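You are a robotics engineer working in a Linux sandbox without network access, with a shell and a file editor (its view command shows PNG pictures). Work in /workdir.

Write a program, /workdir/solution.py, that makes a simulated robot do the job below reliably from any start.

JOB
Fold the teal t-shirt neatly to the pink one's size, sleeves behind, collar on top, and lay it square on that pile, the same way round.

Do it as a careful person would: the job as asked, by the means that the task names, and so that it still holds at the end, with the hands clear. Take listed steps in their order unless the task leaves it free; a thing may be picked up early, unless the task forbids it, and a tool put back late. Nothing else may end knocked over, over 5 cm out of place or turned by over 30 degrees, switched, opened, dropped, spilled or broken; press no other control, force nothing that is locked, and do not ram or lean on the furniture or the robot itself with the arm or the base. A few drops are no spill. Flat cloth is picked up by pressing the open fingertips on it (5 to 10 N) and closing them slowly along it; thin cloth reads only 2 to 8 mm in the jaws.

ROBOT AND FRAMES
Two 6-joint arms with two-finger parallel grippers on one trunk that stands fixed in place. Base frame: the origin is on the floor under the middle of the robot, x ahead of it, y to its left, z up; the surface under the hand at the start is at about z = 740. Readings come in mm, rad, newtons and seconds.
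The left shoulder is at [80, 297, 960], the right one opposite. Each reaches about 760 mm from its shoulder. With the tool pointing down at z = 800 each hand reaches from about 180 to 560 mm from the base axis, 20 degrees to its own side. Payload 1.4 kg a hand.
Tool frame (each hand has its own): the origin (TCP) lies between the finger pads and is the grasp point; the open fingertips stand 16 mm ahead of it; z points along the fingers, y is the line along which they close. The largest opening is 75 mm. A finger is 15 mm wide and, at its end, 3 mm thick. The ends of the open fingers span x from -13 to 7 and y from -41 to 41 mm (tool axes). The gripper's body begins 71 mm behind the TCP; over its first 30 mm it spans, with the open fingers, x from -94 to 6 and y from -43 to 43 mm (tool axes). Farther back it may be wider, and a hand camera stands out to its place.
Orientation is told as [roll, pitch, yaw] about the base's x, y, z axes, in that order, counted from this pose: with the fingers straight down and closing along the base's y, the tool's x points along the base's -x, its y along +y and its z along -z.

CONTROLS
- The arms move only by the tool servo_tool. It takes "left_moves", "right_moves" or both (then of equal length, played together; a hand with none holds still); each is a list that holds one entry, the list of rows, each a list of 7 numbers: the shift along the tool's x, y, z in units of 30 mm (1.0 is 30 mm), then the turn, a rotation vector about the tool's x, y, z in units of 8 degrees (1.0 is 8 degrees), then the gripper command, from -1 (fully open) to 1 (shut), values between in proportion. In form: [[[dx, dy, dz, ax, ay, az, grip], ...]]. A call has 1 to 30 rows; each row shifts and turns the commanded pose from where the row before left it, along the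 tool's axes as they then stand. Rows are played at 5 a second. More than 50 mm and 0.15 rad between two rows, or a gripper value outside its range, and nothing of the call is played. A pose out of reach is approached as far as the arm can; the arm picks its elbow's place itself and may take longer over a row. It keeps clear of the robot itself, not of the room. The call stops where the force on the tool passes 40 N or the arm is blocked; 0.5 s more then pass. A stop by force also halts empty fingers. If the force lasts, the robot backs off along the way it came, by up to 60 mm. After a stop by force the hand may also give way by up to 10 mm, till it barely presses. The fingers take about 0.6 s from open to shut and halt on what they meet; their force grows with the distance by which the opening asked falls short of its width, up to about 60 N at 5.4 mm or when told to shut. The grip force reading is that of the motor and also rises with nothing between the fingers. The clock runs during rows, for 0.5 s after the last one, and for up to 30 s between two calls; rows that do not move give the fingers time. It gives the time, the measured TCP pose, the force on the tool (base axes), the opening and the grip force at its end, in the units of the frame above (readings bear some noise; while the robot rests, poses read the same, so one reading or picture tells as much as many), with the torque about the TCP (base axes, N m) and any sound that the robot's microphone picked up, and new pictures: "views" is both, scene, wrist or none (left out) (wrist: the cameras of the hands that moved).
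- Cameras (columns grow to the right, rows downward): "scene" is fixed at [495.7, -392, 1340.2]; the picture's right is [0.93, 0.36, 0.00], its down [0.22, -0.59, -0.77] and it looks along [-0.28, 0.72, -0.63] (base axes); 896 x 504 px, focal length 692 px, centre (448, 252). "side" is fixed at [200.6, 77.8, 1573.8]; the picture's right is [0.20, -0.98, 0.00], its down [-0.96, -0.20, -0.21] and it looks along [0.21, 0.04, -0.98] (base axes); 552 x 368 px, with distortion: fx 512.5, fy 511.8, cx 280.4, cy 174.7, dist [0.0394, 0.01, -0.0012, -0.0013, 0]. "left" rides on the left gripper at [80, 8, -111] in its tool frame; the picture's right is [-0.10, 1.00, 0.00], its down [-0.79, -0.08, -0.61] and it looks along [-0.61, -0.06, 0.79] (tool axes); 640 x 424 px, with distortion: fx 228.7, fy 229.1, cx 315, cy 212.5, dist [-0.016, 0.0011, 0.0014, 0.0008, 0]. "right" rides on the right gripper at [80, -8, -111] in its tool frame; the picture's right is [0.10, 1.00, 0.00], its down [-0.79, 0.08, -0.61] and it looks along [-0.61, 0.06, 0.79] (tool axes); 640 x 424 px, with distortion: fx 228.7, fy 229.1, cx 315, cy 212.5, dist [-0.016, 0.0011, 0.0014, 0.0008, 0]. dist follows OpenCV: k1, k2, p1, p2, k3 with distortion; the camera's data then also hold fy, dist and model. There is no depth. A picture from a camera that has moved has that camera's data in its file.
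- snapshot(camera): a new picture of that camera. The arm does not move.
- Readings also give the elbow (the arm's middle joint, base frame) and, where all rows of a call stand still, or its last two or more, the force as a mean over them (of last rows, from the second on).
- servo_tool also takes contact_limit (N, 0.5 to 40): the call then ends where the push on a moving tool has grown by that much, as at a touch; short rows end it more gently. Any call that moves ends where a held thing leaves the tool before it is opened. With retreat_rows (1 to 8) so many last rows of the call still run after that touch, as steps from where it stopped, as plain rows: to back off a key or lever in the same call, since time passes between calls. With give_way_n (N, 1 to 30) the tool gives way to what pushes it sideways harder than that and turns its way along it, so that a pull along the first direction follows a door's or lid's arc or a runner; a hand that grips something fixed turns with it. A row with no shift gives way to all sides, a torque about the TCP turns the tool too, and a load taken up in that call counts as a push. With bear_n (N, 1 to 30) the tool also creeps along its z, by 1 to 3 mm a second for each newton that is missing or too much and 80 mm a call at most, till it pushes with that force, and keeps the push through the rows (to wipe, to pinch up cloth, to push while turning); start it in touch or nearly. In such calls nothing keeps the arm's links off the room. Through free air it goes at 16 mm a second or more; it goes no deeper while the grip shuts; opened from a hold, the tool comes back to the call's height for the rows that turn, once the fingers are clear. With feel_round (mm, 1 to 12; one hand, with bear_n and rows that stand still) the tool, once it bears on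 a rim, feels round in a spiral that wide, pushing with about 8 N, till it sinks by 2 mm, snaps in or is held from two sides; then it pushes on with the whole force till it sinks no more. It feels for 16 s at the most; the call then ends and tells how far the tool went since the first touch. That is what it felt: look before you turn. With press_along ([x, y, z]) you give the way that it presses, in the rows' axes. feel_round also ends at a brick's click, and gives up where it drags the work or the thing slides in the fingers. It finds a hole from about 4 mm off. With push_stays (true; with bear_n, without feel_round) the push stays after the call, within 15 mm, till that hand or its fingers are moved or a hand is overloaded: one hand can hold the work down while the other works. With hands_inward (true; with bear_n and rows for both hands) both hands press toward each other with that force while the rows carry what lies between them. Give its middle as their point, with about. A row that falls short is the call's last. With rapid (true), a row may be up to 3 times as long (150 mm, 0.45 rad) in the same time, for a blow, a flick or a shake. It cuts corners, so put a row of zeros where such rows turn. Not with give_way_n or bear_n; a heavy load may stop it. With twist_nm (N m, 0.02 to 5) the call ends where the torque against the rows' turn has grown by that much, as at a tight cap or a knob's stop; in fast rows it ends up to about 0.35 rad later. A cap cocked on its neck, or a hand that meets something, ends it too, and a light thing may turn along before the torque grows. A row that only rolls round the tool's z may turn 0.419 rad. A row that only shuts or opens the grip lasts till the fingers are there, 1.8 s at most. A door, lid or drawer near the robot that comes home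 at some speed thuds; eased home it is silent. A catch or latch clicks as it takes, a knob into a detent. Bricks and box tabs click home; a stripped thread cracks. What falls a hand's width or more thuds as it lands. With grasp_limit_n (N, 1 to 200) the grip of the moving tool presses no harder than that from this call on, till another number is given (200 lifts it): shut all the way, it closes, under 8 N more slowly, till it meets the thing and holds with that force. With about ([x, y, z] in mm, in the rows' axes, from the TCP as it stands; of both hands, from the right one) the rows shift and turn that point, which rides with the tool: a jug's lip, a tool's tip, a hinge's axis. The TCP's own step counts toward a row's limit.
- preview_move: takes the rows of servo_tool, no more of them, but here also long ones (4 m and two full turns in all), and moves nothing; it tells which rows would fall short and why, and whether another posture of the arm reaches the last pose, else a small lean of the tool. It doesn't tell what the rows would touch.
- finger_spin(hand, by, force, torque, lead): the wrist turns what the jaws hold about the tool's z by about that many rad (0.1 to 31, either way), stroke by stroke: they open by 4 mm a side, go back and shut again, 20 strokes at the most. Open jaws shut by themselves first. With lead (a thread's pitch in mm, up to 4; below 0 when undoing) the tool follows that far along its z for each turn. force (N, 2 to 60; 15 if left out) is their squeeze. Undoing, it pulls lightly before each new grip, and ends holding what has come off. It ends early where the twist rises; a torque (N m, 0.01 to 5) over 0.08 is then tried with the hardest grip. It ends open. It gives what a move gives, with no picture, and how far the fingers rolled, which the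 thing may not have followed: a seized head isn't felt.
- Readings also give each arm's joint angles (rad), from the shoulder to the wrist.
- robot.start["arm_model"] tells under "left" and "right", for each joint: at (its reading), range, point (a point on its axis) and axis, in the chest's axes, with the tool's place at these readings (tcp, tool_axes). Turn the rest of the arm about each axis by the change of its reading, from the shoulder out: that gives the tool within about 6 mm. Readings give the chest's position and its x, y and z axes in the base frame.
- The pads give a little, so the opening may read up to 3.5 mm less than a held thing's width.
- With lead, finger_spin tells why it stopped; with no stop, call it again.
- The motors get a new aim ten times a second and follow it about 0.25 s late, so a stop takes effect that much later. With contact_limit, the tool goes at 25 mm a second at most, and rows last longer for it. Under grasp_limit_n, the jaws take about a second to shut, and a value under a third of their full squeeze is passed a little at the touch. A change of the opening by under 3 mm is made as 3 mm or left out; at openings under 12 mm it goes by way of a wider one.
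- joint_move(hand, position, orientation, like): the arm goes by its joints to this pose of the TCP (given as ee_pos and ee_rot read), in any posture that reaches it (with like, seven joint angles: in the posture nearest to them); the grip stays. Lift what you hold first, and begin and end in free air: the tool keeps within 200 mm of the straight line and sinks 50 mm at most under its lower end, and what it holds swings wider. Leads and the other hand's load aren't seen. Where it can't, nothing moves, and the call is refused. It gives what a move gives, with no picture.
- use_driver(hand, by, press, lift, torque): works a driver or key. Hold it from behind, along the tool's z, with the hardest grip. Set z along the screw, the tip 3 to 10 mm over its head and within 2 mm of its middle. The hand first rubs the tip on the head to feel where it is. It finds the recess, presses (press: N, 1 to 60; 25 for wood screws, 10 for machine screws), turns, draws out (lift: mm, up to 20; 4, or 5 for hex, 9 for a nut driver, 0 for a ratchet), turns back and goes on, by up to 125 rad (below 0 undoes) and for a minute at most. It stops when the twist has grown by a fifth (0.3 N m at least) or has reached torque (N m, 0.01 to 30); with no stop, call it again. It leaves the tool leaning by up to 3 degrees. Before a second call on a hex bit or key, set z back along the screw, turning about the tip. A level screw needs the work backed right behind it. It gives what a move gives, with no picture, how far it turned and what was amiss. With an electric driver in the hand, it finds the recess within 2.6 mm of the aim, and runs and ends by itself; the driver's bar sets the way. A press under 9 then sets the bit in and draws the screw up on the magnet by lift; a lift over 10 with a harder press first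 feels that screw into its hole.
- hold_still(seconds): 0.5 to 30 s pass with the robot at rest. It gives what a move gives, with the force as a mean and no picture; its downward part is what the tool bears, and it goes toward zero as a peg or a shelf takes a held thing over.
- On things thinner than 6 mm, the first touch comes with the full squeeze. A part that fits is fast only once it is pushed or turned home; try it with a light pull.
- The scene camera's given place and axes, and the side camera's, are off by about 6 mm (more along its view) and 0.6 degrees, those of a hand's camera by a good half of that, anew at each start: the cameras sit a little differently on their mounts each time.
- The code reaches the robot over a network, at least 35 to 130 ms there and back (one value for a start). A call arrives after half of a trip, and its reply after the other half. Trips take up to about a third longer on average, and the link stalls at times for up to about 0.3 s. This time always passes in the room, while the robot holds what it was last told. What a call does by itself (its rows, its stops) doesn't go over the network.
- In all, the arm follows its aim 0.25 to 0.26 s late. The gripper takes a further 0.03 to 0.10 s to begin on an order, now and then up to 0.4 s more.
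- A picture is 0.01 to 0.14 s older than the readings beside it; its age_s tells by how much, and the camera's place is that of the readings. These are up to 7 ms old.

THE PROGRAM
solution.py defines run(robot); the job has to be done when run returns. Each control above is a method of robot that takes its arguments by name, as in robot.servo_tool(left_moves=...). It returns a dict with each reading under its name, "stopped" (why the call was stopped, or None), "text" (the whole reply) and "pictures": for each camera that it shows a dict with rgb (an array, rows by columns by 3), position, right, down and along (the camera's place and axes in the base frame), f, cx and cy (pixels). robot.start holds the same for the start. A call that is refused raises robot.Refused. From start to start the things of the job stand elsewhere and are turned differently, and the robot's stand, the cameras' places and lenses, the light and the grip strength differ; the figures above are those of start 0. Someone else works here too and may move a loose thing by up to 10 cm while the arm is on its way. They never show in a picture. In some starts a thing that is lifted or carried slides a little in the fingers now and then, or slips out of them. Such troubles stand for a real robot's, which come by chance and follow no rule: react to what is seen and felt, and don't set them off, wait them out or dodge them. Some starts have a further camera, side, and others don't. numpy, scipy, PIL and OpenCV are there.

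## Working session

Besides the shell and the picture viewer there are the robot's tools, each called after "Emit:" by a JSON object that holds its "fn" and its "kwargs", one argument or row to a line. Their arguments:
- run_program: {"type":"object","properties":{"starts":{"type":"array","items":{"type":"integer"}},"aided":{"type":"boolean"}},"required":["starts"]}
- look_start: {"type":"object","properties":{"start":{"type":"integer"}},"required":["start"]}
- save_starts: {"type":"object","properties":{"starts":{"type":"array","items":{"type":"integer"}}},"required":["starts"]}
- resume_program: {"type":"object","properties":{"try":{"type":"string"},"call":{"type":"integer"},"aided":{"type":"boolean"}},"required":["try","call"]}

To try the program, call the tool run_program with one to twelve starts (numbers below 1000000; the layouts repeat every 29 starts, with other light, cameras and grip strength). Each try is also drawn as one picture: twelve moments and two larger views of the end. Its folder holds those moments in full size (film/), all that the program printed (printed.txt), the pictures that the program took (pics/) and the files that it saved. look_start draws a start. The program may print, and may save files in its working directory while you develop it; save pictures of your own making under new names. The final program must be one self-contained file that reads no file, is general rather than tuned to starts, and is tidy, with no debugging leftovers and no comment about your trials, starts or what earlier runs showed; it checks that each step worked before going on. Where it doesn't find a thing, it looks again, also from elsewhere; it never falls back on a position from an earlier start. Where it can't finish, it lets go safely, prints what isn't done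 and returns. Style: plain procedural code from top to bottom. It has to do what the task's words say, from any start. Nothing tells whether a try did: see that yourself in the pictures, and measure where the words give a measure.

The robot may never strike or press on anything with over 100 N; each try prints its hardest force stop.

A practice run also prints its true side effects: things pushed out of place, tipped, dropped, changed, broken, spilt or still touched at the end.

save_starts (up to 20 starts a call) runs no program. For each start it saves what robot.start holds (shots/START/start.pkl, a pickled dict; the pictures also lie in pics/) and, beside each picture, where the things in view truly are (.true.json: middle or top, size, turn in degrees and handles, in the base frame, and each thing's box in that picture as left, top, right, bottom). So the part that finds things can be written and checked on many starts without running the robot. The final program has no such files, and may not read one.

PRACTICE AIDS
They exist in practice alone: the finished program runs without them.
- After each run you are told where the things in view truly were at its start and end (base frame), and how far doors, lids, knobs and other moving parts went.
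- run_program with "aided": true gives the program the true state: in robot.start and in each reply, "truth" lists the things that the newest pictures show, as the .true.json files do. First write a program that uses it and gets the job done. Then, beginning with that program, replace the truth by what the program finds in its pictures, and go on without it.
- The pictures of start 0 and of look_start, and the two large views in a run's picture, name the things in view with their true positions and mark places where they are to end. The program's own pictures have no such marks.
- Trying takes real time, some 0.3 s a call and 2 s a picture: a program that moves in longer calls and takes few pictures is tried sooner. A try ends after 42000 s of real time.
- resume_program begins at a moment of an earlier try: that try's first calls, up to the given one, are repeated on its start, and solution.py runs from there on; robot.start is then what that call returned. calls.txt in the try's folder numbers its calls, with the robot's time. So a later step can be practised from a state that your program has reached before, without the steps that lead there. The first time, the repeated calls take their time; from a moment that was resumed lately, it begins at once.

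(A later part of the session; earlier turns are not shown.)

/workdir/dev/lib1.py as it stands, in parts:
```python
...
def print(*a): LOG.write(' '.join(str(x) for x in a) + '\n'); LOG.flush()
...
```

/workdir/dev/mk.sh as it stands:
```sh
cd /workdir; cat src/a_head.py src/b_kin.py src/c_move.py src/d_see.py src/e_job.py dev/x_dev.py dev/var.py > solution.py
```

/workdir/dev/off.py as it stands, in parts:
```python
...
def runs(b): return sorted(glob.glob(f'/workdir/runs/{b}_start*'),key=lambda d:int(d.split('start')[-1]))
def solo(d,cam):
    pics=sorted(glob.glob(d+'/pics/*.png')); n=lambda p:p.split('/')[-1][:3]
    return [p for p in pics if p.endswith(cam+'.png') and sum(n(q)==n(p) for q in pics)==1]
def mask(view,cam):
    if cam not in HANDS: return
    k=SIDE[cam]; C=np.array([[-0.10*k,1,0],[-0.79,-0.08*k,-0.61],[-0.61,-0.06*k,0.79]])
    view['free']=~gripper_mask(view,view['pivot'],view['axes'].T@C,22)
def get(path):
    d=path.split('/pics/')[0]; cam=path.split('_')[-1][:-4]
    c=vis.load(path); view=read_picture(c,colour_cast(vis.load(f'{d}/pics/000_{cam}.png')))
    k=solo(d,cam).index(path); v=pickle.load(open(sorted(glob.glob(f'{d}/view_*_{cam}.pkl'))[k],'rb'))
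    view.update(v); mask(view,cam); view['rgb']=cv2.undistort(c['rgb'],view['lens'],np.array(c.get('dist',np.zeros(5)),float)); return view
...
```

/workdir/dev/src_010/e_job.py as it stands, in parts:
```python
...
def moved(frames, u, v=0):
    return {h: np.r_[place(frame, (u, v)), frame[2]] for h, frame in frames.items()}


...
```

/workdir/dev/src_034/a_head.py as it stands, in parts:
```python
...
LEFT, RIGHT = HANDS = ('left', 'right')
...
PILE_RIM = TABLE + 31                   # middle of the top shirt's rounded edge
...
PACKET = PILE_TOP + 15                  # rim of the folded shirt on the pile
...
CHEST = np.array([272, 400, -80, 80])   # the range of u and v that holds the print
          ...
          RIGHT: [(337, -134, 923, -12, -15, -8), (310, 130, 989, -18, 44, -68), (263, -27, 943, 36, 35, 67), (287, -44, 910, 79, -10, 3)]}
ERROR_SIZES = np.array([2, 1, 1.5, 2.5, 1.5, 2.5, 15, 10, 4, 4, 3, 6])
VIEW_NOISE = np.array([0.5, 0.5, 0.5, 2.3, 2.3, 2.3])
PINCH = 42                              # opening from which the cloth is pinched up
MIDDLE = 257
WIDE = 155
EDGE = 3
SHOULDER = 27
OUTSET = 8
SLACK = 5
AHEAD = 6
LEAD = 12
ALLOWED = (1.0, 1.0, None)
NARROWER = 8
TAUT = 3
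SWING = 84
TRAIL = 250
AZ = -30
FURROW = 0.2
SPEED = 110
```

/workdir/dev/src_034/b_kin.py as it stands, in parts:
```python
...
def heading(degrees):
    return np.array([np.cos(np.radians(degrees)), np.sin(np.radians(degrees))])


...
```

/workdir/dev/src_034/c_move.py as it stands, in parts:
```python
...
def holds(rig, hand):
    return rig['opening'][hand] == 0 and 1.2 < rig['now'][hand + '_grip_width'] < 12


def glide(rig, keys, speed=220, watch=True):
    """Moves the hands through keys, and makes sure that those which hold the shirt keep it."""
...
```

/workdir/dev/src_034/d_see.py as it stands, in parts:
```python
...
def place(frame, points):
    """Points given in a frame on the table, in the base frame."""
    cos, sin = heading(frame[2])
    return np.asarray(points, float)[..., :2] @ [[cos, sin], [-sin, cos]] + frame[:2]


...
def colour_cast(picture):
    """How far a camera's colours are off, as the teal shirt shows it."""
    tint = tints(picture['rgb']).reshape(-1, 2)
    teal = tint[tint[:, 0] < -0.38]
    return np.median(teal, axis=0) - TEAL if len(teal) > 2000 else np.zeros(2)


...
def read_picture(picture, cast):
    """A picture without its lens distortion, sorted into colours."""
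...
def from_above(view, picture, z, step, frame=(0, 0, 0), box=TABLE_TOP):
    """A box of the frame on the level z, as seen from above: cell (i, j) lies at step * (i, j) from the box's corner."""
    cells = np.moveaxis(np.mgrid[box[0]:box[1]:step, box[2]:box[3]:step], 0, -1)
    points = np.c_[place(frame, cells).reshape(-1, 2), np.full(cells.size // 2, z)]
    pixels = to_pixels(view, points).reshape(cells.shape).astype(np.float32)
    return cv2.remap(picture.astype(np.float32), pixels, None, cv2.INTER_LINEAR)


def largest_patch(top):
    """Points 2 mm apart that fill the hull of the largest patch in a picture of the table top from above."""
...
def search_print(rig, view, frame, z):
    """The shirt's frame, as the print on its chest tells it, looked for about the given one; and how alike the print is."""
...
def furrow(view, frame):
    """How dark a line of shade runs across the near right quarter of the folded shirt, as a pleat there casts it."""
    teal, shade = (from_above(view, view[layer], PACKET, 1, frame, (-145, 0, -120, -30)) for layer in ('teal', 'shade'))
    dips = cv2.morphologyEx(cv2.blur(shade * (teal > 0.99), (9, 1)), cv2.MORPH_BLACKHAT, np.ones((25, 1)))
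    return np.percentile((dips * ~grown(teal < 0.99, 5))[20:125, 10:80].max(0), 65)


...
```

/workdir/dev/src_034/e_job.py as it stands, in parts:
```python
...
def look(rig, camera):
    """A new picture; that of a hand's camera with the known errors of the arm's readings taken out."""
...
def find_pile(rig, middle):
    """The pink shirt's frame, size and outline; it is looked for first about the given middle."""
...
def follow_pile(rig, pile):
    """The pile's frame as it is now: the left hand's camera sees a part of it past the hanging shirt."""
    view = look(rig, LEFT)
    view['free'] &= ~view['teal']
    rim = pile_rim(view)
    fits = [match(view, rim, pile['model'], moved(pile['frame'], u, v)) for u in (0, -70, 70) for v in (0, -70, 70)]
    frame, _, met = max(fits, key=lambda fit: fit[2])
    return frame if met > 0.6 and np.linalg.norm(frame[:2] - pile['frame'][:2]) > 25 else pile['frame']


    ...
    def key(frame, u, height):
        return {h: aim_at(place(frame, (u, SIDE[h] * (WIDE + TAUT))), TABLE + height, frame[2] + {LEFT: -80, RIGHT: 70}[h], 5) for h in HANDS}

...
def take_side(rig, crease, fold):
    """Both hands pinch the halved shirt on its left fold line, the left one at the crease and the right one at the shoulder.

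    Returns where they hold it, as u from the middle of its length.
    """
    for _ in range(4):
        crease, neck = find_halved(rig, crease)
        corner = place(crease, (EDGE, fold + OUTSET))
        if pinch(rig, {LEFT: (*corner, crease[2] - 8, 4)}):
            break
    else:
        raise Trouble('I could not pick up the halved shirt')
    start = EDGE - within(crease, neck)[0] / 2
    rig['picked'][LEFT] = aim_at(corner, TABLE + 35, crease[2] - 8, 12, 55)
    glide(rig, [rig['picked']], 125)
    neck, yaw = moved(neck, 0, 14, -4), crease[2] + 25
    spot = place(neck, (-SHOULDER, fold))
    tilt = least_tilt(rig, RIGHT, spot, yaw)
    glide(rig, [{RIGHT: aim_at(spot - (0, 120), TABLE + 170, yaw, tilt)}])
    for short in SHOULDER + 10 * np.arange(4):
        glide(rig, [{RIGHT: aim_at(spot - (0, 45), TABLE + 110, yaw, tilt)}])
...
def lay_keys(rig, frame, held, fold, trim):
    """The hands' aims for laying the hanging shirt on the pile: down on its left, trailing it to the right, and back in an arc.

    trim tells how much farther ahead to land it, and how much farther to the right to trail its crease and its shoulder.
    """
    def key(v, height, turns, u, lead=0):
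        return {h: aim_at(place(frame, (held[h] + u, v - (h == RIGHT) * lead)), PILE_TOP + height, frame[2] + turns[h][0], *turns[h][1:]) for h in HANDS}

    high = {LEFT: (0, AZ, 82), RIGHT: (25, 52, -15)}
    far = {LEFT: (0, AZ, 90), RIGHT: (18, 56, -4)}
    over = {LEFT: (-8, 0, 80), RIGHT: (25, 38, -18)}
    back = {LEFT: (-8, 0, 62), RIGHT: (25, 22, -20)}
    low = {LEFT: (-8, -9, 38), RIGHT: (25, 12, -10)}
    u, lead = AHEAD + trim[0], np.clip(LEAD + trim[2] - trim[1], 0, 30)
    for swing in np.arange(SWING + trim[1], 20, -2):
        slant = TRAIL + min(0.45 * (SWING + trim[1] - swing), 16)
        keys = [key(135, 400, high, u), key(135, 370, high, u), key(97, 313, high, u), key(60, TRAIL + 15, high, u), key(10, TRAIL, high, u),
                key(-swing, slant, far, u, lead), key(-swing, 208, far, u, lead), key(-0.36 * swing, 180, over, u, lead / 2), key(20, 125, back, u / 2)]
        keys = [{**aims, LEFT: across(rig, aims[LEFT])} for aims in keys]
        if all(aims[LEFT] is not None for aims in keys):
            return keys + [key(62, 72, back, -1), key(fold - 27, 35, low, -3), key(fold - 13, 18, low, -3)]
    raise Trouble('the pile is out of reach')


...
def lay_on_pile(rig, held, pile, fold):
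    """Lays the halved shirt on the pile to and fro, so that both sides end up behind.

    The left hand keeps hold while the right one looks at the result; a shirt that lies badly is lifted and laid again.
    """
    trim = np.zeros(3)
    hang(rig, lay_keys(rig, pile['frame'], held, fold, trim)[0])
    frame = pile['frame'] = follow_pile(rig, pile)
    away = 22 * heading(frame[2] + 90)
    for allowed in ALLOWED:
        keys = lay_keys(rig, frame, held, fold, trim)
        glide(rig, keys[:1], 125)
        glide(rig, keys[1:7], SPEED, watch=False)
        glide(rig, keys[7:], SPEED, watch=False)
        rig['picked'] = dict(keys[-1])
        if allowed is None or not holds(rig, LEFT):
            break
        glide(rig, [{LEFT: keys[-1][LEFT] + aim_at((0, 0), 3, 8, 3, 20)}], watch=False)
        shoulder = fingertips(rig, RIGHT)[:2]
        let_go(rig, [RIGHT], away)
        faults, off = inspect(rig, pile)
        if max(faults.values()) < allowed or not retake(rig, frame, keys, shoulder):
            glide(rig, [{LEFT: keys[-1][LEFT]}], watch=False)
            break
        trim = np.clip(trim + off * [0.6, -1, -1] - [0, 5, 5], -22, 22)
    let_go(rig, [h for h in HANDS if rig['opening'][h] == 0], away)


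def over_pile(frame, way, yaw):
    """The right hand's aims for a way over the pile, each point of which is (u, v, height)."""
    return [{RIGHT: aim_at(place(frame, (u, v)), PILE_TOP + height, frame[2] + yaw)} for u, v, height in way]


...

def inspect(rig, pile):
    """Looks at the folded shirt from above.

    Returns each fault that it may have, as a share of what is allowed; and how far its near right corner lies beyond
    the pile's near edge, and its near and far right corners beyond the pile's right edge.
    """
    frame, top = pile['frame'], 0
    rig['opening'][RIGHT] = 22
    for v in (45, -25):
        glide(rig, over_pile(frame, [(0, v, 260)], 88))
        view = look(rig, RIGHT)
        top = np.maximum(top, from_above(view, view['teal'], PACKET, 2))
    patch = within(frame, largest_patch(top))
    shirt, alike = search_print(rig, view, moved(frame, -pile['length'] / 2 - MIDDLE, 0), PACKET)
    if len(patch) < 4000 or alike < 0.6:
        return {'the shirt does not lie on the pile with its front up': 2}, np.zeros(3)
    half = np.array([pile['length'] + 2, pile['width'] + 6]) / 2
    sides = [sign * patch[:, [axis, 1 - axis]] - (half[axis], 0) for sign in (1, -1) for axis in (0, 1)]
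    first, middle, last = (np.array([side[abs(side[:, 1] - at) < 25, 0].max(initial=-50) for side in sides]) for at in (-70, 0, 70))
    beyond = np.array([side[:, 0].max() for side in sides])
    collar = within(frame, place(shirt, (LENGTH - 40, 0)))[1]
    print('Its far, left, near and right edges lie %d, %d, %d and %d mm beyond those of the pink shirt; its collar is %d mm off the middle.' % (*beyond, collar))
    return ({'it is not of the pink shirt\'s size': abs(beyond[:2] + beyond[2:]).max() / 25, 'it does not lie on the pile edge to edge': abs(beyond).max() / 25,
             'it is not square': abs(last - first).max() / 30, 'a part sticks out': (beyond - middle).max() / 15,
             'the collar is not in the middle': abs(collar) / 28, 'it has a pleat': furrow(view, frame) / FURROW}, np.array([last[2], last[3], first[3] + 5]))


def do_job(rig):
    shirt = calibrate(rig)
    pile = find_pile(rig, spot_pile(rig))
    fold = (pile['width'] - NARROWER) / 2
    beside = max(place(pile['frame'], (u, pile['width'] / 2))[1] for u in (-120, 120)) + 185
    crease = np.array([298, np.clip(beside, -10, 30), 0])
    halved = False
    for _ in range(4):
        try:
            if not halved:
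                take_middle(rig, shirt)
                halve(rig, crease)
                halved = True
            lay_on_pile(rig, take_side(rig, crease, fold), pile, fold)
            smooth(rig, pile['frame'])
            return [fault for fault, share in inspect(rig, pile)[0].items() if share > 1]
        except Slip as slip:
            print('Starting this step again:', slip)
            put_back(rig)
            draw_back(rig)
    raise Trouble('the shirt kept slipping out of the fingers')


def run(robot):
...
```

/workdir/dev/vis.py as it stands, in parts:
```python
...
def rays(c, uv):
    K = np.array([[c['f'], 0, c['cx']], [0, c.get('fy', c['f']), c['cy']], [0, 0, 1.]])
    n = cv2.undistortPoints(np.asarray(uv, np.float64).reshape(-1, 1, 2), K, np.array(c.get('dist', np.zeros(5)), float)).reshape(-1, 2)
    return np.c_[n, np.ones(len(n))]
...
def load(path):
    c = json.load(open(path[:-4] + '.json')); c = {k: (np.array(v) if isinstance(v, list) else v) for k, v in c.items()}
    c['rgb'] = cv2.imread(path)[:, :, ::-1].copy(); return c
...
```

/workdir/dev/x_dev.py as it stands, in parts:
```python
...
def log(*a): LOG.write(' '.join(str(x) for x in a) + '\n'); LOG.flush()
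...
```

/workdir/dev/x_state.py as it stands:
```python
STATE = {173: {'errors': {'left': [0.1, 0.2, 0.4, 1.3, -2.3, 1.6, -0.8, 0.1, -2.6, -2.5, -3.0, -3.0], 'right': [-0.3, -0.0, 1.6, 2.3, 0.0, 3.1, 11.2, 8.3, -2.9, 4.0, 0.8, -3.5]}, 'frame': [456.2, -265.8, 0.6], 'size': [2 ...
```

View /tmp/a.png

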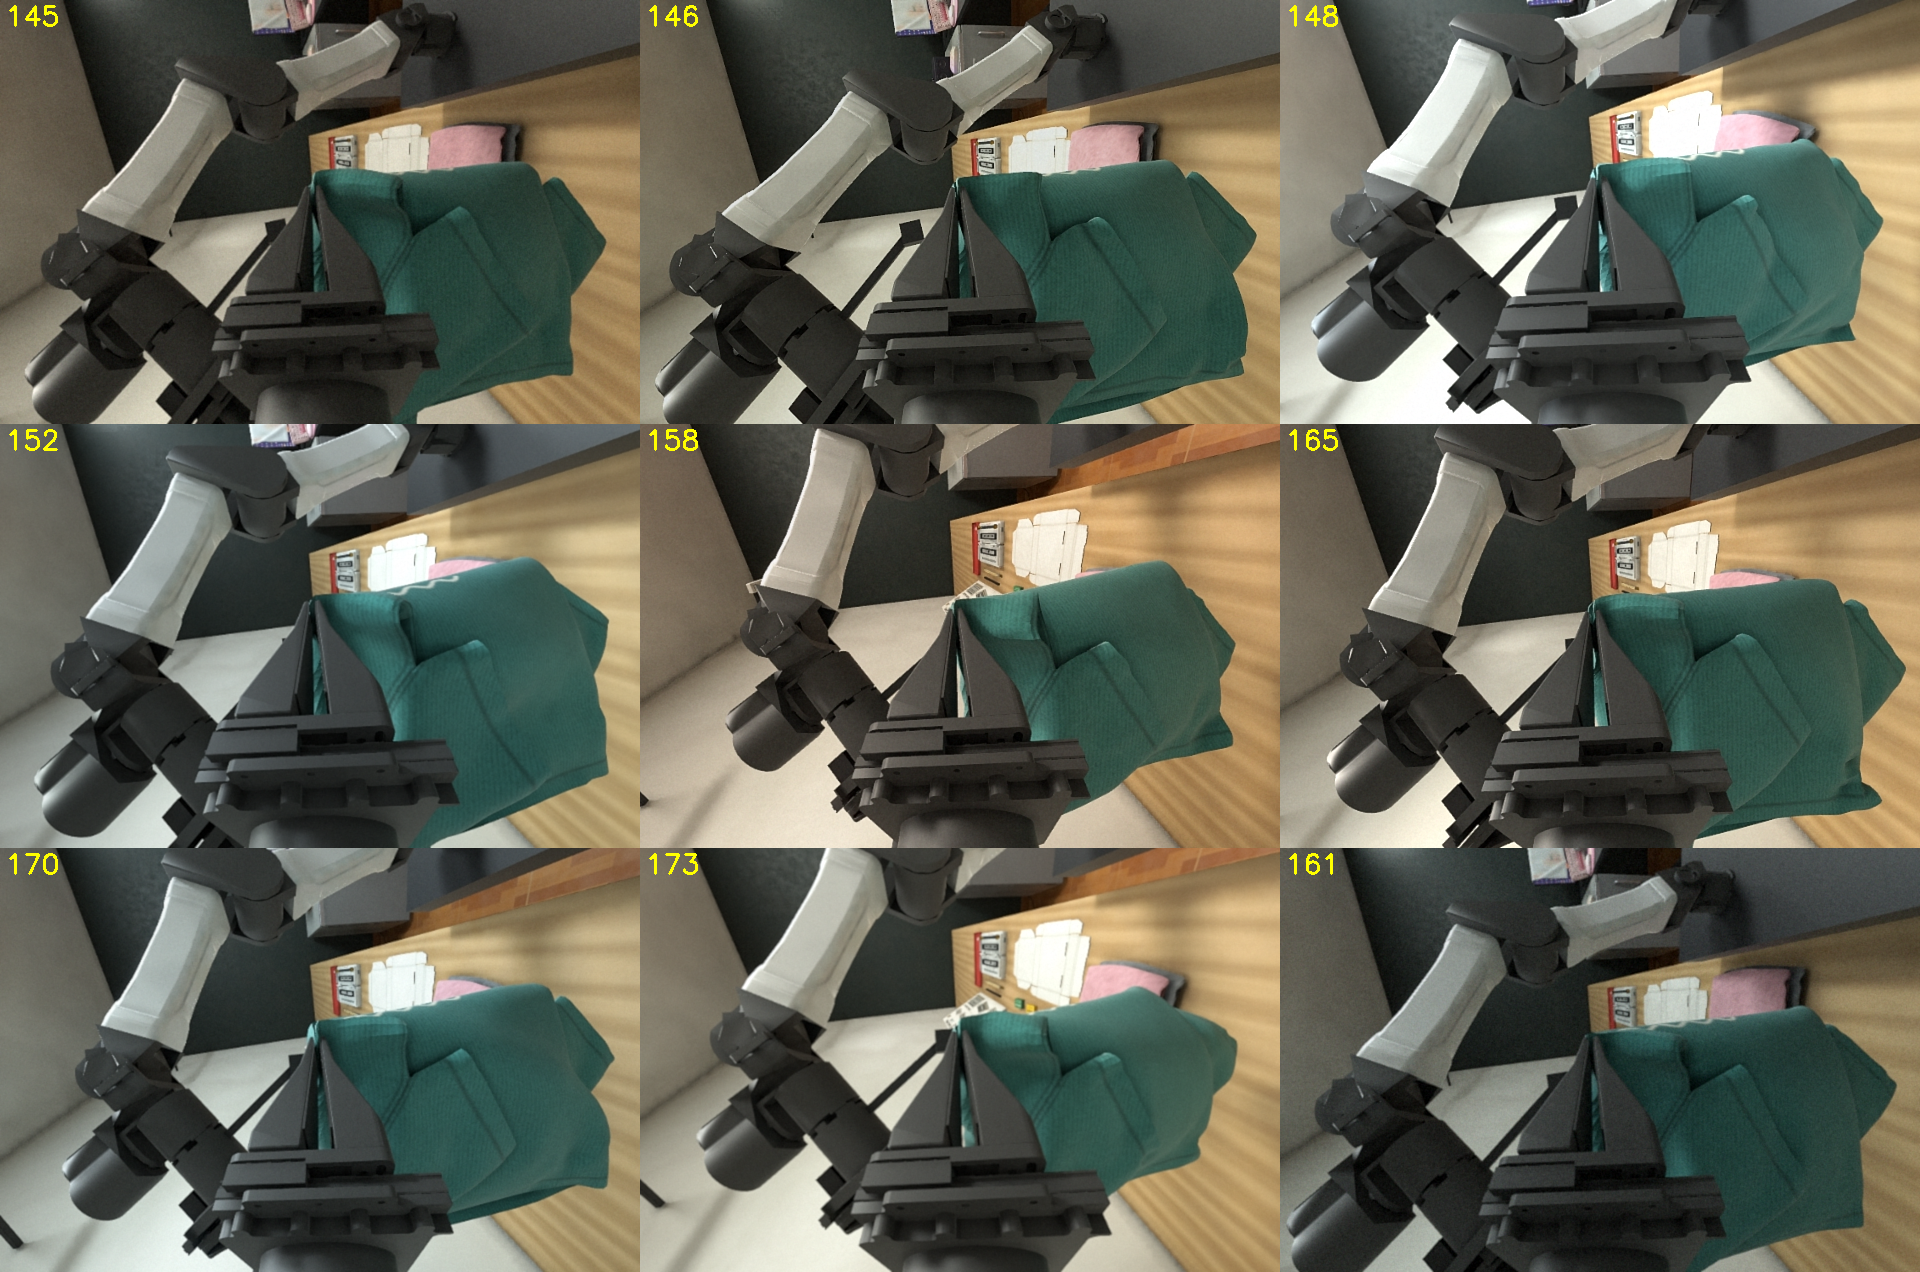

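View /workdir/runs/034_start152/film.png

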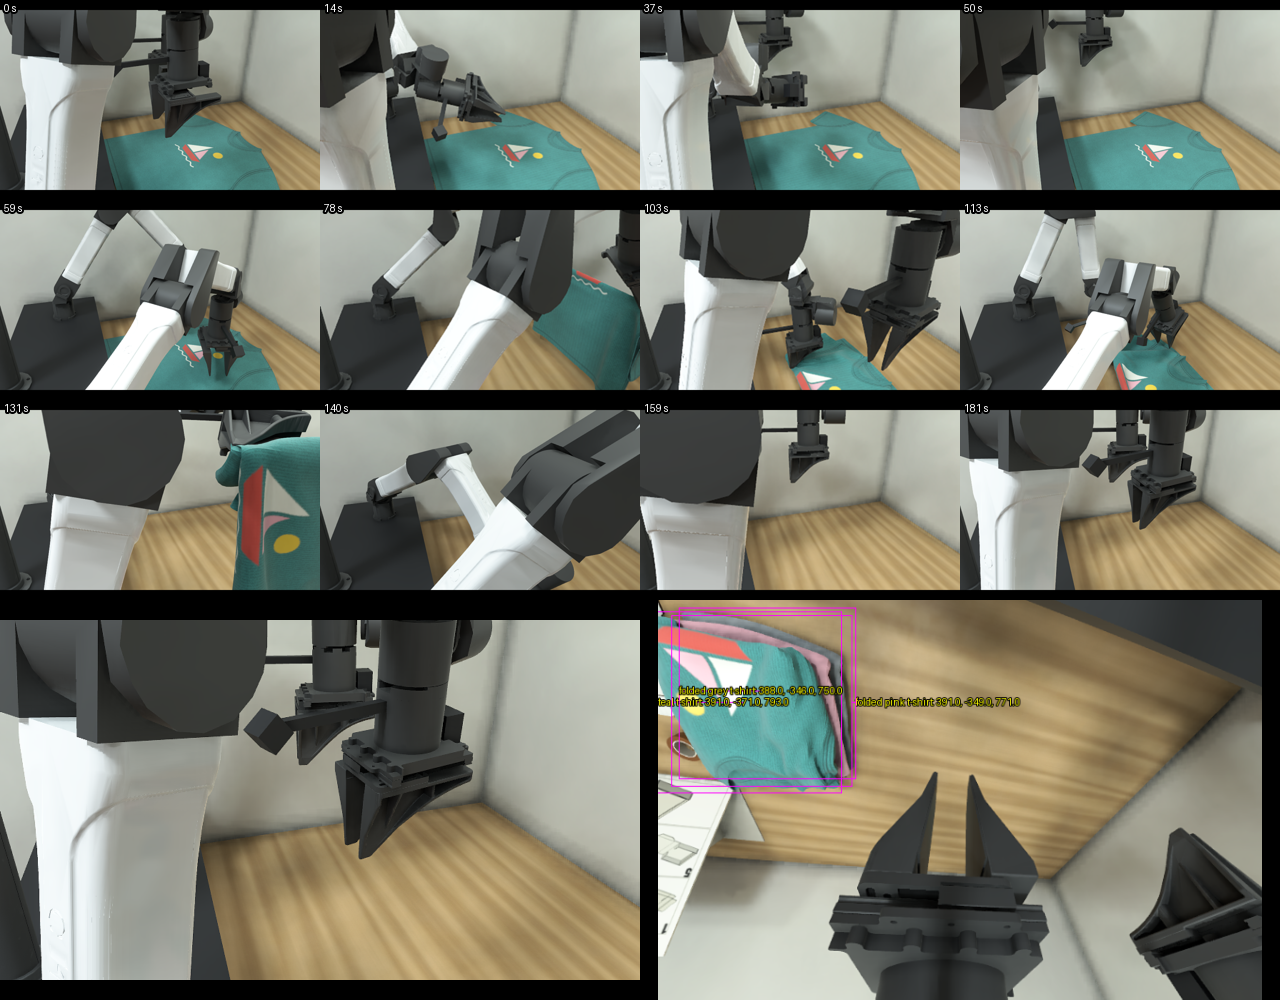

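```bash
cd /workdir; cat dev/off.py; cat dev/mkstate.py; ls runs/034_start152/film; cat runs/034_start152/pics/0[89]*_right.json | head -30; ls runs/034_start152/pics | tail -32
```

```text
"""offline access to a run's views"""
import sys,glob,re,pickle,json,ast; sys.path.insert(0,'/workdir/dev')
import vis, numpy as np, cv2
ns={}
for f in ('a_head','b_kin','c_move','d_see','e_job'): exec(open(f'/workdir/src/{f}.py').read(),ns)
globals().update({k:v for k,v in ns.items() if k[:2]!='__'})
np.set_printoptions(precision=1,suppress=True,linewidth=220)
def runs(b): return sorted(glob.glob(f'/workdir/runs/{b}_start*'),key=lambda d:int(d.split('start')[-1]))
def solo(d,cam):
    pics=sorted(glob.glob(d+'/pics/*.png')); n=lambda p:p.split('/')[-1][:3]
    return [p for p in pics if p.endswith(cam+'.png') and sum(n(q)==n(p) for q in pics)==1]
def mask(view,cam):
    if cam not in HANDS: return
    k=SIDE[cam]; C=np.array([[-0.10*k,1,0],[-0.79,-0.08*k,-0.61],[-0.61,-0.06*k,0.79]])
    view['free']=~gripper_mask(view,view['pivot'],view['axes'].T@C,22)
def get(path):
    d=path.split('/pics/')[0]; cam=path.split('_')[-1][:-4]
    c=vis.load(path); view=read_picture(c,colour_cast(vis.load(f'{d}/pics/000_{cam}.png')))
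    k=solo(d,cam).index(path); v=pickle.load(open(sorted(glob.glob(f'{d}/view_*_{cam}.pkl'))[k],'rb'))
    view.update(v); mask(view,cam); view['rgb']=cv2.undistort(c['rgb'],view['lens'],np.array(c.get('dist',np.zeros(5)),float)); return view
def trues(d):
    T=[]
    for l in open(d+'/log.txt'):
        m=re.match(r'\s+TRUE (\[\[.*?\]\]) (\[.*?\]) ',l)
        if m: T.append(np.array(ast.literal_eval(m[1])+[ast.literal_eval(m[2])]))
    return T
def logged(d,word): return [np.array(re.search(r'\[(.*?)\]',l)[1].split(),float) for l in open(d+'/log.txt') if word in l]
def tiles(ims,n,out):
    ims=ims+[ims[0]*0]*(-len(ims)%n); cv2.imwrite(out,np.vstack([np.hstack(ims[i:i+n]) for i in range(0,len(ims),n)]))
"""python3 dev/mkstate.py BATCH -> dev/x_state.py: what the program knew in each try (for resumed practice runs)"""
import sys, re, glob, json, numpy as np, cv2
ns={}; exec(''.join(open(f'/workdir/src/{f}.py').read() for f in ('a_head','b_kin','c_move','d_see')),ns)
S={}
for d in glob.glob(f'/workdir/runs/{sys.argv[1]}_start*'):
    t=open(d+'/log.txt').read(); arr=lambda s:[float(x) for x in s.split(',')]
    l=[l for l in t.split('\n') if '= calibrate' in l][-1]; e=re.findall(r"array\(\[(.*?)\]",l)
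    l=[l for l in t.split('\n') if '= find_pile' in l][-1]; f=arr(re.search(r"array\(\[(.*?)\]",l).group(1)); size=[float(x) for x in re.findall(r"float64\((.*?)\)",l)]
    l=[l for l in t.split('\n') if '= follow_pile' in l]
    if l: f=[float(x) for x in l[-1].split('[')[1].split(']')[0].split()]
    cast={p.split('_')[-1][:-4]:ns['colour_cast'](dict(rgb=cv2.imread(p)[...,::-1].copy())).round(3).tolist() for p in glob.glob(d+'/pics/000_*.png')}
    S[int(d.split('start')[-1])]=dict(errors=dict(left=arr(e[0]),right=arr(e[1])),frame=f,size=size,cast=cast)
open('/workdir/dev/x_state.py','w').write('STATE = '+repr(S)+'\n')
00_0s.png
01_14s.png
02_37s.png
03_50s.png
04_59s.png
05_78s.png
06_103s.png
07_113s.png
08_131s.png
09_140s.png
10_159s.png
11_181s.png
{"position": [350.5, -332.0, 1191.9], "right": [-0.5538, 0.8059, 0.2091], "down": [0.097, -0.187, 0.9775], "along": [0.827, 0.5617, 0.0253], "f": 228.7, "cx": 315.0, "cy": 212.5, "fy": 229.1, "dist": [-0.016, 0.0011, 0.0014, 0.0008, 0], "model": "radial", "age_s": 0.035}{"position": [362.1, -500.5, 992.9], "right": [-0.472, 0.8811, 0.0312], "down": [-0.0645, -0.0697, 0.9955], "along": [0.8793, 0.4678, 0.0897], "f": 228.7, "cx": 315.0, "cy": 212.5, "fy": 229.1, "dist": [-0.016, 0.0011, 0.0014, 0.0008, 0], "model": "radial", "age_s": 0.025}{"position": [396.8, -372.5, 905.6], "right": [-0.5678, 0.8036, 0.1789], "down": [0.5925, 0.248, 0.7664], "along": [0.5715, 0.5411, -0.6169], "f": 228.7, "cx": 315.0, "cy": 212.5, "fy": 229.1, "dist": [-0.016, 0.0011, 0.0014, 0.0008, 0], "model": "radial", "age_s": 0.021}{"position": [389.0, -416.2, 1167.4], "right": [-0.9764, -0.1429, -0.1617], "down": [-0.2128, 0.7631, 0.6102], "along": [0.0362, 0.6302, -0.7755], "f": 228.7, "cx": 315.0, "cy": 212.5, "fy": 229.1, "dist": [-0.016, 0.0011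, 0.0014, 0.0008, 0], "model": "radial", "age_s": 0.044}093_left.json
093_left.png
093_right.json
093_right.png
093_scene.json
093_scene.png
094_left.json
094_left.png
094_right.json
094_right.png
094_scene.json
094_scene.png
095_left.json
095_left.png
095_scene.json
095_scene.png
099_right.json
099_right.png
101_right.json
101_right.png
102_right.json
102_right.png
104_left.json
104_left.png
104_scene.json
104_scene.png
115_right.json
115_right.png
117_right.json
117_right.png
118_right.json
118_right.png
```

```bash
cd /workdir; cat > /tmp/pk.py <<'E'
import sys; sys.path.insert(0,'/workdir/dev')
from off import *
import subprocess
for b in sys.argv[1:]:
  subprocess.run(['python3','/workdir/dev/mkstate.py',b]); exec(open('/workdir/dev/x_state.py').read())
  for d in runs(b):
    s=int(d.split('start')[-1]); f=np.array(STATE[s]['frame']); L,W=STATE[s]['size']
    ps=solo(d,'right'); vs=sorted(glob.glob(d+'/view_*_right.pkl'))
    import json
    out=[]
    cand=[]
    for vp in vs:
        v=pickle.load(open(vp,'rb'))
        if v['position'][2]>1100 and np.linalg.norm(v['pivot'][:2]-f[:2])<70 and int(vp.split('_')[-2])>70: cand.append(v)
    allp=sorted(glob.glob(d+'/pics/*_right.png'))
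    views=[]
    for v in cand[:2]:
        p=min(allp[:-4] if len(cand)>2 else allp,key=lambda p:np.linalg.norm(np.array(json.load(open(p[:-3]+'json')).get('position',[0,0,0]))-v['position'])+0.001*int(p.split('/')[-1][:3]))
        c=vis.load(p); view=read_picture(c,colour_cast(vis.load(f'{d}/pics/000_right.png'))); view.update(v); mask(view,'right'); views.append(view)
    if not views: continue
    o=[]
    for view in views:
        top=from_above(view,view['pink']&view['free'],PILE_RIM,2,f,(-260,260,-260,260))>0.5
        top=cv2.morphologyEx(top.astype(np.uint8),cv2.MORPH_OPEN,np.ones((2,2)))
        q=np.argwhere(top)*2.-260
        o.append([len(q),*(np.array([q[:,0].max()-L/2,q[:,1].max()-W/2,-q[:,0].min()-L/2,-q[:,1].min()-W/2]).round() if len(q) else [])])
    print(b,s,o)
E
python3 /tmp/pk.py 034 033 2>&1 | sed 's/np.float64//g'
```

```text
034 145 [[302, (-148.0), (-50.0), (-12.0), (-70.0)], [371, (-150.0), (-46.0), (-10.0), (-62.0)]]
034 146 [[330, (-165.0), (-42.0), (9.0), (-68.0)], [652, (-39.0), (-36.0), (15.0), (2.0)]]
034 148 [[274, (-163.0), (-51.0), (1.0), (-69.0)], [329, (-31.0), (-51.0), (5.0), (3.0)]]
034 149 [[300, (-167.0), (-47.0), (1.0), (-63.0)], [372, (-43.0), (-43.0), (3.0), (-1.0)]]
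034 152 [[530, (-22.0), (26.0), (-0.0), (-68.0)], [442, (-166.0), (-42.0), (2.0), (-66.0)]]
034 155 [[304, (-167.0), (-45.0), (1.0), (-65.0)], [350, (-169.0), (-41.0), (3.0), (-75.0)]]
034 158 [[287, (-155.0), (-49.0), (-3.0), (-71.0)], [540, (-15.0), (-47.0), (-1.0), (7.0)]]
034 161 [[119, (-202.0), (-52.0), (-2.0), (-58.0)], [267, (-168.0), (-48.0), (-0.0), (-76.0)]]
034 165 [[272, (-160.0), (-50.0), (-4.0), (-74.0)], [390, (-40.0), (-48.0), (-2.0), (0.0)]]
034 166 [[285, (-161.0), (-45.0), (-5.0), (-63.0)], [323, (-163.0), (-39.0), (-5.0), (-71.0)]]
034 170 [[295, (-171.0), (-57.0), (7.0), (-73.0)], [407, (-31.0), (-45.0), (9.0), (-7.0)]]
034 173 [[295, (-165.0), (-41.0), (7.0), (-75.0)], [302, (-171.0), (-37.0), (13.0), (-81.0)]]
033 117 [[390, (4.0), (-23.0), (2.0), (-67.0)], [587, (2.0), (-27.0), (10.0), (-1.0)]]
033 118 [[367, (3.0), (-37.0), (11.0), (-73.0)], [697, (1.0), (-33.0), (15.0), (-3.0)]]
033 119 [[292, (6.0), (-45.0), (-8.0), (-57.0)], [597, (4.0), (-33.0), (4.0), (3.0)]]
033 123 [[331, (4.0), (-38.0), (0.0), (-64.0)], [355, (2.0), (-36.0), (2.0), (-74.0)]]
033 128 [[266, (-165.0), (-42.0), (1.0), (-76.0)], [267, (-169.0), (-36.0), (3.0), (-72.0)]]
033 129 [[959, (5.0), (-25.0), (23.0), (-39.0)], [1619, (3.0), (-29.0), (25.0), (5.0)]]
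033 133 [[268, (-167.0), (-41.0), (-13.0), (-79.0)], [424, (-27.0), (-35.0), (-9.0), (-5.0)]]
033 136 [[221, (-166.0), (-51.0), (-16.0), (-75.0)], [258, (-168.0), (-45.0), (-8.0), (-73.0)]]
033 138 [[326, (-181.0), (-41.0), (3.0), (-67.0)], [538, (-47.0), (-37.0), (3.0), (-7.0)]]
033 141 [[94, (-180.0), (-22.0), (2.0), (-108.0)], [314, (-40.0), (-46.0), (0.0), (4.0)]]
033 142 [[331, (-171.0), (-48.0), (1.0), (-62.0)], [327, (-173.0), (-44.0), (-5.0), (-68.0)]]
033 143 [[315, (-162.0), (-40.0), (2.0), (-68.0)], [814, (-12.0), (-32.0), (4.0), (-4.0)]]
```

```bash
cd /workdir; python3 - <<'E'
import re,numpy as np
T={145:(448,-312,334,-322,0),146:(436,-334,324,-346,0),148:(489,-305,388,-301,-10),149:(493,-309,391,-301,-7),155:(512,-321,405,-330,8),158:(607,-263,500,-288,6),161:(418,-305,312,-311,0),165:(548,-321,441,-340,4),166:(499,-312,396,-340,12),170:(542,-341,442,-330,-7),173:(565,-274,460,-272,-1)}
def within(f,p):
    c,s=np.cos(np.radians(f[2])),np.sin(np.radians(f[2])); return (np.array(p)-f[:2])@[[c,-s],[s,c]]
o=[]
for s,t in T.items():
    L=open(f'runs/034_start{s}/log.txt').read()
    f=np.array(re.findall(r'= follow_pile \[(.*?)\]',L)[-1].split(),float); p=np.array(re.findall(r'search_print \(array\(\[(.*?)\]',L)[-1].split(','),float)
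    h=np.array([np.cos(np.radians(p[2])),np.sin(np.radians(p[2]))])
    o.append([within(np.array(t[2:],float),t[:2])[1],*[within(f,p[:2]+u*h)[1] for u in (336,370,444)],p[2]-f[2],f[2]-t[4]])
o=np.array(o); print(o.round(1)); print((o[:,1:4]-o[:,:1]).mean(0),(o[:,1:4]-o[:,:1]).std(0), o.mean(0))
E
```

```text
[[ 10.   -3.2  -1.4   2.4   3.    2.1]
 [ 12.   -0.3   1.4   5.3   3.    2. ]
 [ 13.6  -8.   -8.   -8.    0.    1.3]
 [  4.5  -5.8  -7.   -9.6  -2.    1.7]
 [ -6.   -6.1  -7.3  -9.9  -2.    2.1]
 [ 13.7 -10.2 -10.8 -12.1  -1.    0.6]
 [  6.   -8.   -8.   -8.    0.    2.4]
 [ 11.5  -9.8  -9.8  -9.8   0.    1.3]
 [  6.   -1.6  -1.    0.3   1.    1.4]
 [  1.3  -4.2  -4.8  -6.1  -1.    0.8]
 [ -0.2  -7.8 -10.2 -15.3  -4.    1.6]]
[-12.48749911 -12.64926481 -13.0013431 ] [7.0529532  6.83635061 7.0679634 ] [ 6.57760621 -5.90989291 -6.07165861 -6.42373689 -0.27272727  1.57272727]
```

```bash
cd /workdir; python3 - <<'E'
p='src/a_head.py'; s=open(p).read()
i=s.index('PINCH = 42')
s=s[:i].rstrip('\n')+'''

PINCH = 42                              # opening from which the cloth is pinched up
MIDDLE = 257                            # from the hem to the crease that halves the shirt
WIDE = 155                              # from the shirt's middle line to each hand on that crease
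TAUT = 3                                # each hand draws the crease out by this much
BULGE = 4                               # a side fold bulges out over its fold line by this much
CORNER = (3, 8)                         # the left hand's pinch, from where the left fold line meets the crease
SHOULDER = 27                           # the right hand's pinch lies this far short of the neck
SLACK = 5                               # cloth to spare between those two pinches while it hangs
AHEAD = 6                               # the shirt is landed this far ahead, since it creeps toward the robot
TRAIL = 250                             # the hands' height over the pile while they trail the shirt to the right
SWING = 87                              # how far to the right of the pile's middle they trail it
LEAD = 12                               # and how much farther the right hand goes
LANDINGS = 3                            # how often the shirt is laid on the pile at the most
'''
s=s.replace("ERROR_SIZES = np.array([2, 1, 1.5, 2.5, 1.5, 2.5, 15, 10, 4, 4, 3, 6])","ERROR_SIZES = np.array([2, 1, 1.5, 2.5, 1.5, 2.5, 15, 10, 4, 4, 3, 6])   # of six joints, the arm's place and its camera's")
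s=s.replace("VIEW_NOISE = np.array([0.5, 0.5, 0.5, 2.3, 2.3, 2.3])","VIEW_NOISE = np.array([0.5, 0.5, 0.5, 2.3, 2.3, 2.3])                    # of a camera's turn and place as one picture tells them")
open(p,'w').write(s)

p='src/e_job.py'; s=open(p).read()
def rep(a,b):
    global s
    assert s.count(a)==1,(a,s.count(a)); s=s.replace(a,b)
rep('''    """The pile's frame as it is now: the left hand's camera sees a part of it past the hanging shirt."""''',
    '''    """The pile's frame, a new one if it has clearly been moved: the left hand's camera glimpses it past the hanging shirt."""''')
rep('''    frame, _, met = max(fits, key=lambda fit: fit[2])
    return frame if met > 0.6 and np.linalg.norm(frame[:2] - pile['frame'][:2]) > 25 else pile['frame']
''','''    frame, _, best = max(fits, key=lambda fit: fit[2])
    stayed = any(met > 0.5 and np.linalg.norm(near[:2] - pile['frame'][:2]) < 45 for near, _, met in fits)
    return pile['frame'] if stayed or best < 0.8 or len(rim[0]) < 120 else frame
''')
rep('corner = place(crease, (EDGE, fold + OUTSET))','corner = place(crease, np.add((0, fold), CORNER))')
rep('start = EDGE - within','start = CORNER[0] - within')
rep('high = {LEFT: (0, AZ, 82)','high = {LEFT: (0, -30, 82)')
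rep('far = {LEFT: (0, AZ, 90)','far = {LEFT: (0, -30, 90)')
rep('key(135, 400, high, u), key(135, 370, high, u), key(97, 313, high, u), key(60, TRAIL + 15, high, u), key(10, TRAIL, high, u)',
    'key(132, 400, high, u), key(132, 370, high, u), key(94, 313, high, u), key(57, TRAIL + 15, high, u), key(7, TRAIL, high, u)')
rep('key(-0.36 * swing, 180, over, u, lead / 2), key(20, 125, back, u / 2)','key(-0.38 * swing, 180, over, u, lead / 2), key(17, 125, back, u / 2)')
rep('key(62, 72, back, -1), key(fold - 27, 35, low, -3), key(fold - 13, 18, low, -3)','key(59, 72, back, -1), key(fold - 30, 35, low, -3), key(fold - 16, 18, low, -3)')
rep('''    frame = pile['frame'] = follow_pile(rig, pile)
    away = 22 * heading(frame[2] + 90)
    for allowed in ALLOWED:
        keys = lay_keys(rig, frame, held, fold, trim)
        glide(rig, keys[:1], 125)
        glide(rig, keys[1:7], SPEED, watch=False)
        glide(rig, keys[7:], SPEED, watch=False)
        rig['picked'] = dict(keys[-1])
        if allowed is None or not holds(rig, LEFT):
''','''    pile['frame'] = follow_pile(rig, pile)
    away = 22 * heading(pile['frame'][2] + 90)
    for landing in range(1, LANDINGS + 1):
        frame = pile['frame']
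        keys = lay_keys(rig, frame, held, fold, trim)
        glide(rig, keys[:1], 125)
        glide(rig, keys[1:7], 110, watch=False)
        glide(rig, keys[7:], 110, watch=False)
        rig['picked'] = dict(keys[-1])
        if landing == LANDINGS or not holds(rig, LEFT):
''')
rep("if max(faults.values()) < allowed or not retake","if max(faults.values()) <= 1 or not retake")
i=s.index('def inspect'); j=s.index('def do_job')
s=s[:i]+'''def sides_of(patch, pile):
    """For the pile's far, left, near and right edge: how far each point of the patch lies beyond it, and where along it."""
    half = np.array([pile['length'] + 2, pile['width'] + 6]) / 2
    return [sign * within(pile['frame'], patch)[:, [axis, 1 - axis]] - (half[axis], 0) for sign in (1, -1) for axis in (0, 1)]


def inspect(rig, pile):
    """Looks at the folded shirt from above. Where the pink shirt shows beside it, the pile's frame is put right.

    Returns each fault that it may have, as a share of what is allowed; and how far its near right corner lies beyond
    the pile's near edge, and its near and far right corners beyond the pile's right edge.
    """
    frame, teal, pink = pile['frame'], 0, 0
    rig['opening'][RIGHT] = 22
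    for v in (45, -25):
        glide(rig, over_pile(frame, [(0, v, 260)], 88))
        view = look(rig, RIGHT)
        teal = np.maximum(teal, from_above(view, view['teal'], PACKET, 2))
        pink = np.maximum(pink, from_above(view, view['pink'] & view['free'], PILE_RIM, 2))
    patch = largest_patch(teal)
    shirt, alike = search_print(rig, view, moved(frame, -pile['length'] / 2 - MIDDLE, 0), PACKET)
    if len(patch) < 4000 or alike < 0.6:
        return {'the shirt does not lie on the pile with its front up': 2}, np.zeros(3)
    sides = sides_of(patch, pile)
    first, middle, last = (np.array([side[abs(side[:, 1] - at) < 25, 0].max(initial=-50) for side in sides]) for at in (-70, 0, 70))
    beyond = np.array([side[:, 0].max() for side in sides])
    bare = np.array([side[:, 0].max() for side in sides_of(largest_patch(np.maximum(teal, pink)), pile)])
    bare *= (bare > 16) & (bare > beyond + 12)
    astray = bare[:2] - bare[2:]
    pile['frame'] = moved(frame, *astray)
    beyond -= np.r_[astray, -astray]
    collar = within(frame, place(shirt, (CHEST[1], 0)))[1]
    print('Its far, left, near and right edges lie %d, %d, %d and %d mm beyond those of the pink shirt.' % tuple(beyond))
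    faults = {'it is not of the pink shirt\\'s size': abs(beyond[:2] + beyond[2:]).max() / 25,
              'it does not lie on the pile edge to edge': abs(beyond).max() / 25,
              'it is not square': abs(last - first).max() / 30,
              'a part sticks out': max(side[:, 0].max() - edge for side, edge in zip(sides, middle)) / 15,
              'the collar is not in the middle': abs(collar) / 28,
              'it has a pleat': furrow(view, frame) / 0.2}
    return faults, np.array([last[2], last[3], first[3] + 5])


'''+s[j:]
rep("fold = (pile['width'] - NARROWER) / 2","fold = pile['width'] / 2 - BULGE")
rep('''                halved = True
''','''                halved = True
            pile = find_pile(rig, pile['frame'][:2])
''')
open(p,'w').write(s)
E
sed -n 15,64p src/a_head.py; bash dev/mk.sh; cat dev/dryall.sh; bash dev/dryall.sh $(seq 0 28) | cut -c1-120 | head -60
```

```text
LEFT, RIGHT = HANDS = ('left', 'right')
SIDE = {LEFT: 1.0, RIGHT: -1.0}
MOUNT = {hand: np.array([60, 300 * SIDE[hand], 960]) for hand in HANDS}
LINKS = np.array([20, 264, 252.3, 74])   # from the mount to the shoulder, the elbow, the wrist's first and its second joint
UP = np.array([0, 0, 1.0])
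DOWN = np.diag([-1.0, 1.0, -1.0])       # tool axes with the fingers straight down
TIP = 16.0                              # fingertips ahead of the TCP
WRIST = np.array([-44, 0, -166 - TIP])  # from the fingertips, in the tool's axes
CAMERA = np.array([80, 0, -111 - TIP])  # likewise
TABLE = 740.0
CLOTH = TABLE + 2                       # top of the flat shirt
PILE_RIM = TABLE + 31                   # middle of the top shirt's rounded edge
PILE_TOP = TABLE + 41
PACKET = PILE_TOP + 15                  # rim of the folded shirt on the pile
TABLE_TOP = np.array([50, 950, -700, 600])   # the range of x and y in which things are looked for
TEAL = np.array([-0.57, -0.02])         # the shirt's tints in white light

HALF_SHIRT = [(0, 182), (292, 183), (293, 189), (281, 218), (286, 226), (377, 281), (386, 277), (447, 177),
              (466, 133), (485, 80), (500, 57), (491, 42), (487, 28), (484, 0)]
SHIRT = np.array(HALF_SHIRT + [(u, -v) for u, v in HALF_SHIRT[-2::-1]], float)

LENGTH = 484                            # from the hem to the back of the collar
CHEST = np.array([272, 400, -80, 80])   # the range of u and v that holds the print

OVERVIEW = {LEFT: np.array([305.0, 150, 1000, -12, 0, 0]), RIGHT: np.array([280.0, -100, 1000, 8, -5, 0])}
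ASIDE = {LEFT: np.array([260.0, 335, 1000, 0, 0, 0]), RIGHT: np.array([260.0, -420, 1000, 0, 0, 0])}
SURVEY = {LEFT: [(367, 110, 946, 59, -13, -1), (333, -10, 968, 36, 37, 70), (280, 170, 940, 29, -7, 64),
                 (400, 285, 1040, -27, 56, -62), (458, 285, 936, -91, -5, 1)],
          RIGHT: [(337, -134, 923, -12, -15, -8), (310, 130, 989, -18, 44, -68), (263, -27, 943, 36, 35, 67), (287, -44, 910, 79, -10, 3)]}
ERROR_SIZES = np.array([2, 1, 1.5, 2.5, 1.5, 2.5, 15, 10, 4, 4, 3, 6])   # of six joints, the arm's place and its camera's
VIEW_NOISE = np.array([0.5, 0.5, 0.5, 2.3, 2.3, 2.3])                    # of a camera's turn and place as one picture tells them

PINCH = 42                              # opening from which the cloth is pinched up
MIDDLE = 257                            # from the hem to the crease that halves the shirt
WIDE = 155                              # from the shirt's middle line to each hand on that crease
TAUT = 3                                # each hand draws the crease out by this much
BULGE = 4                               # a side fold bulges out over its fold line by this much
CORNER = (3, 8)                         # the left hand's pinch, from where the left fold line meets the crease
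SHOULDER = 27                           # the right hand's pinch lies this far short of the neck
SLACK = 5                               # cloth to spare between those two pinches while it hangs
AHEAD = 6                               # the shirt is landed this far ahead, since it creeps toward the robot
TRAIL = 250                             # the hands' height over the pile while they trail the shirt to the right
SWING = 87                              # how far to the right of the pile's middle they trail it
LEAD = 12                               # and how much farther the right hand goes
LANDINGS = 3                            # how often the shirt is laid on the pile at the most
for s in "$@"; do (mkdir -p /tmp/dry/d$s; cd /tmp/dry/d$s; python3 /workdir/dev/dry3.py $s 2>&1 | grep '<<<\|Not\|Error' | cut -c1-150; echo $s $(grep widest log.txt | tail -1)) > /tmp/dry/o$s.txt & 
while [ $(jobs -r | wc -l) -ge 8 ]; do sleep 1; done; done; wait; for s in "$@"; do cat /tmp/dry/o$s.txt; done
Not done: I do not see the whole of the pink t-shirt.
0
1 = widest_swing -63.0 [-30, -30, -30, -30, -30, -14, -16, 0, 0] trim [0. 0. 0.]
Not done: I do not see the whole of the pink t-shirt.
2
3 = widest_swing -87.0 [-20, -22, -26, -28, -24, -8, -10, 0, 0] trim [0. 0. 0.]
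Not done: I do not see the whole of the pink t-shirt.
4
Not done: I do not see the whole of the pink t-shirt.
5
Not done: I do not see the whole of the pink t-shirt.
6
7 = widest_swing -85.0 [-30, -30, -30, -30, -20, 10, 8, 0, 0] trim [0. 0. 0.]
Not done: I do not see the whole of the pink t-shirt.
8
Not done: I do not see the whole of the pink t-shirt.
9
Not done: I do not see the whole of the pink t-shirt.
10
Not done: I do not see the whole of the pink t-shirt.
11
12 = widest_swing -87.0 [-30, -30, -30, -30, -30, -26, -28, 0, 0] trim [0. 0. 0.]
13 = widest_swing -83.0 [-22, -26, -28, -26, -16, 10, 8, 0, 0] trim [0. 0. 0.]
Not done: I do not see the whole of the pink t-shirt.
14
Not done: I do not see the whole of the pink t-shirt.
15
16 = widest_swing -87.0 [-30, -30, -30, -30, -30, -20, -22, 0, 0] trim [0. 0. 0.]
Not done: I do not see the whole of the pink t-shirt.
17
Not done: I do not see the whole of the pink t-shirt.
18
Not done: I do not see the whole of the pink t-shirt.
19
20 = widest_swing -67.0 [-26, -30, -30, -26, -14, 10, 8, 0, 0] trim [0. 0. 0.]
Not done: I do not see the whole of the pink t-shirt.
21
22 = widest_swing -77.0 [-30, -30, -30, -30, -30, -14, -16, -4, 0] trim [0. 0. 0.]
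Not done: I do not see the whole of the pink t-shirt.
23
Not done: I do not see the whole of the pink t-shirt.
24
25 = widest_swing -81.0 [-12, -16, -18, -18, -10, 10, 8, 4, 2] trim [0. 0. 0.]
26 = widest_swing -87.0 [-30, -30, -30, -30, -30, 2, -2, 0, 0] trim [0. 0. 0.]
Not done: I do not see the whole of the pink t-shirt.
27
Not done: I do not see the whole of the pink t-shirt.
28
```

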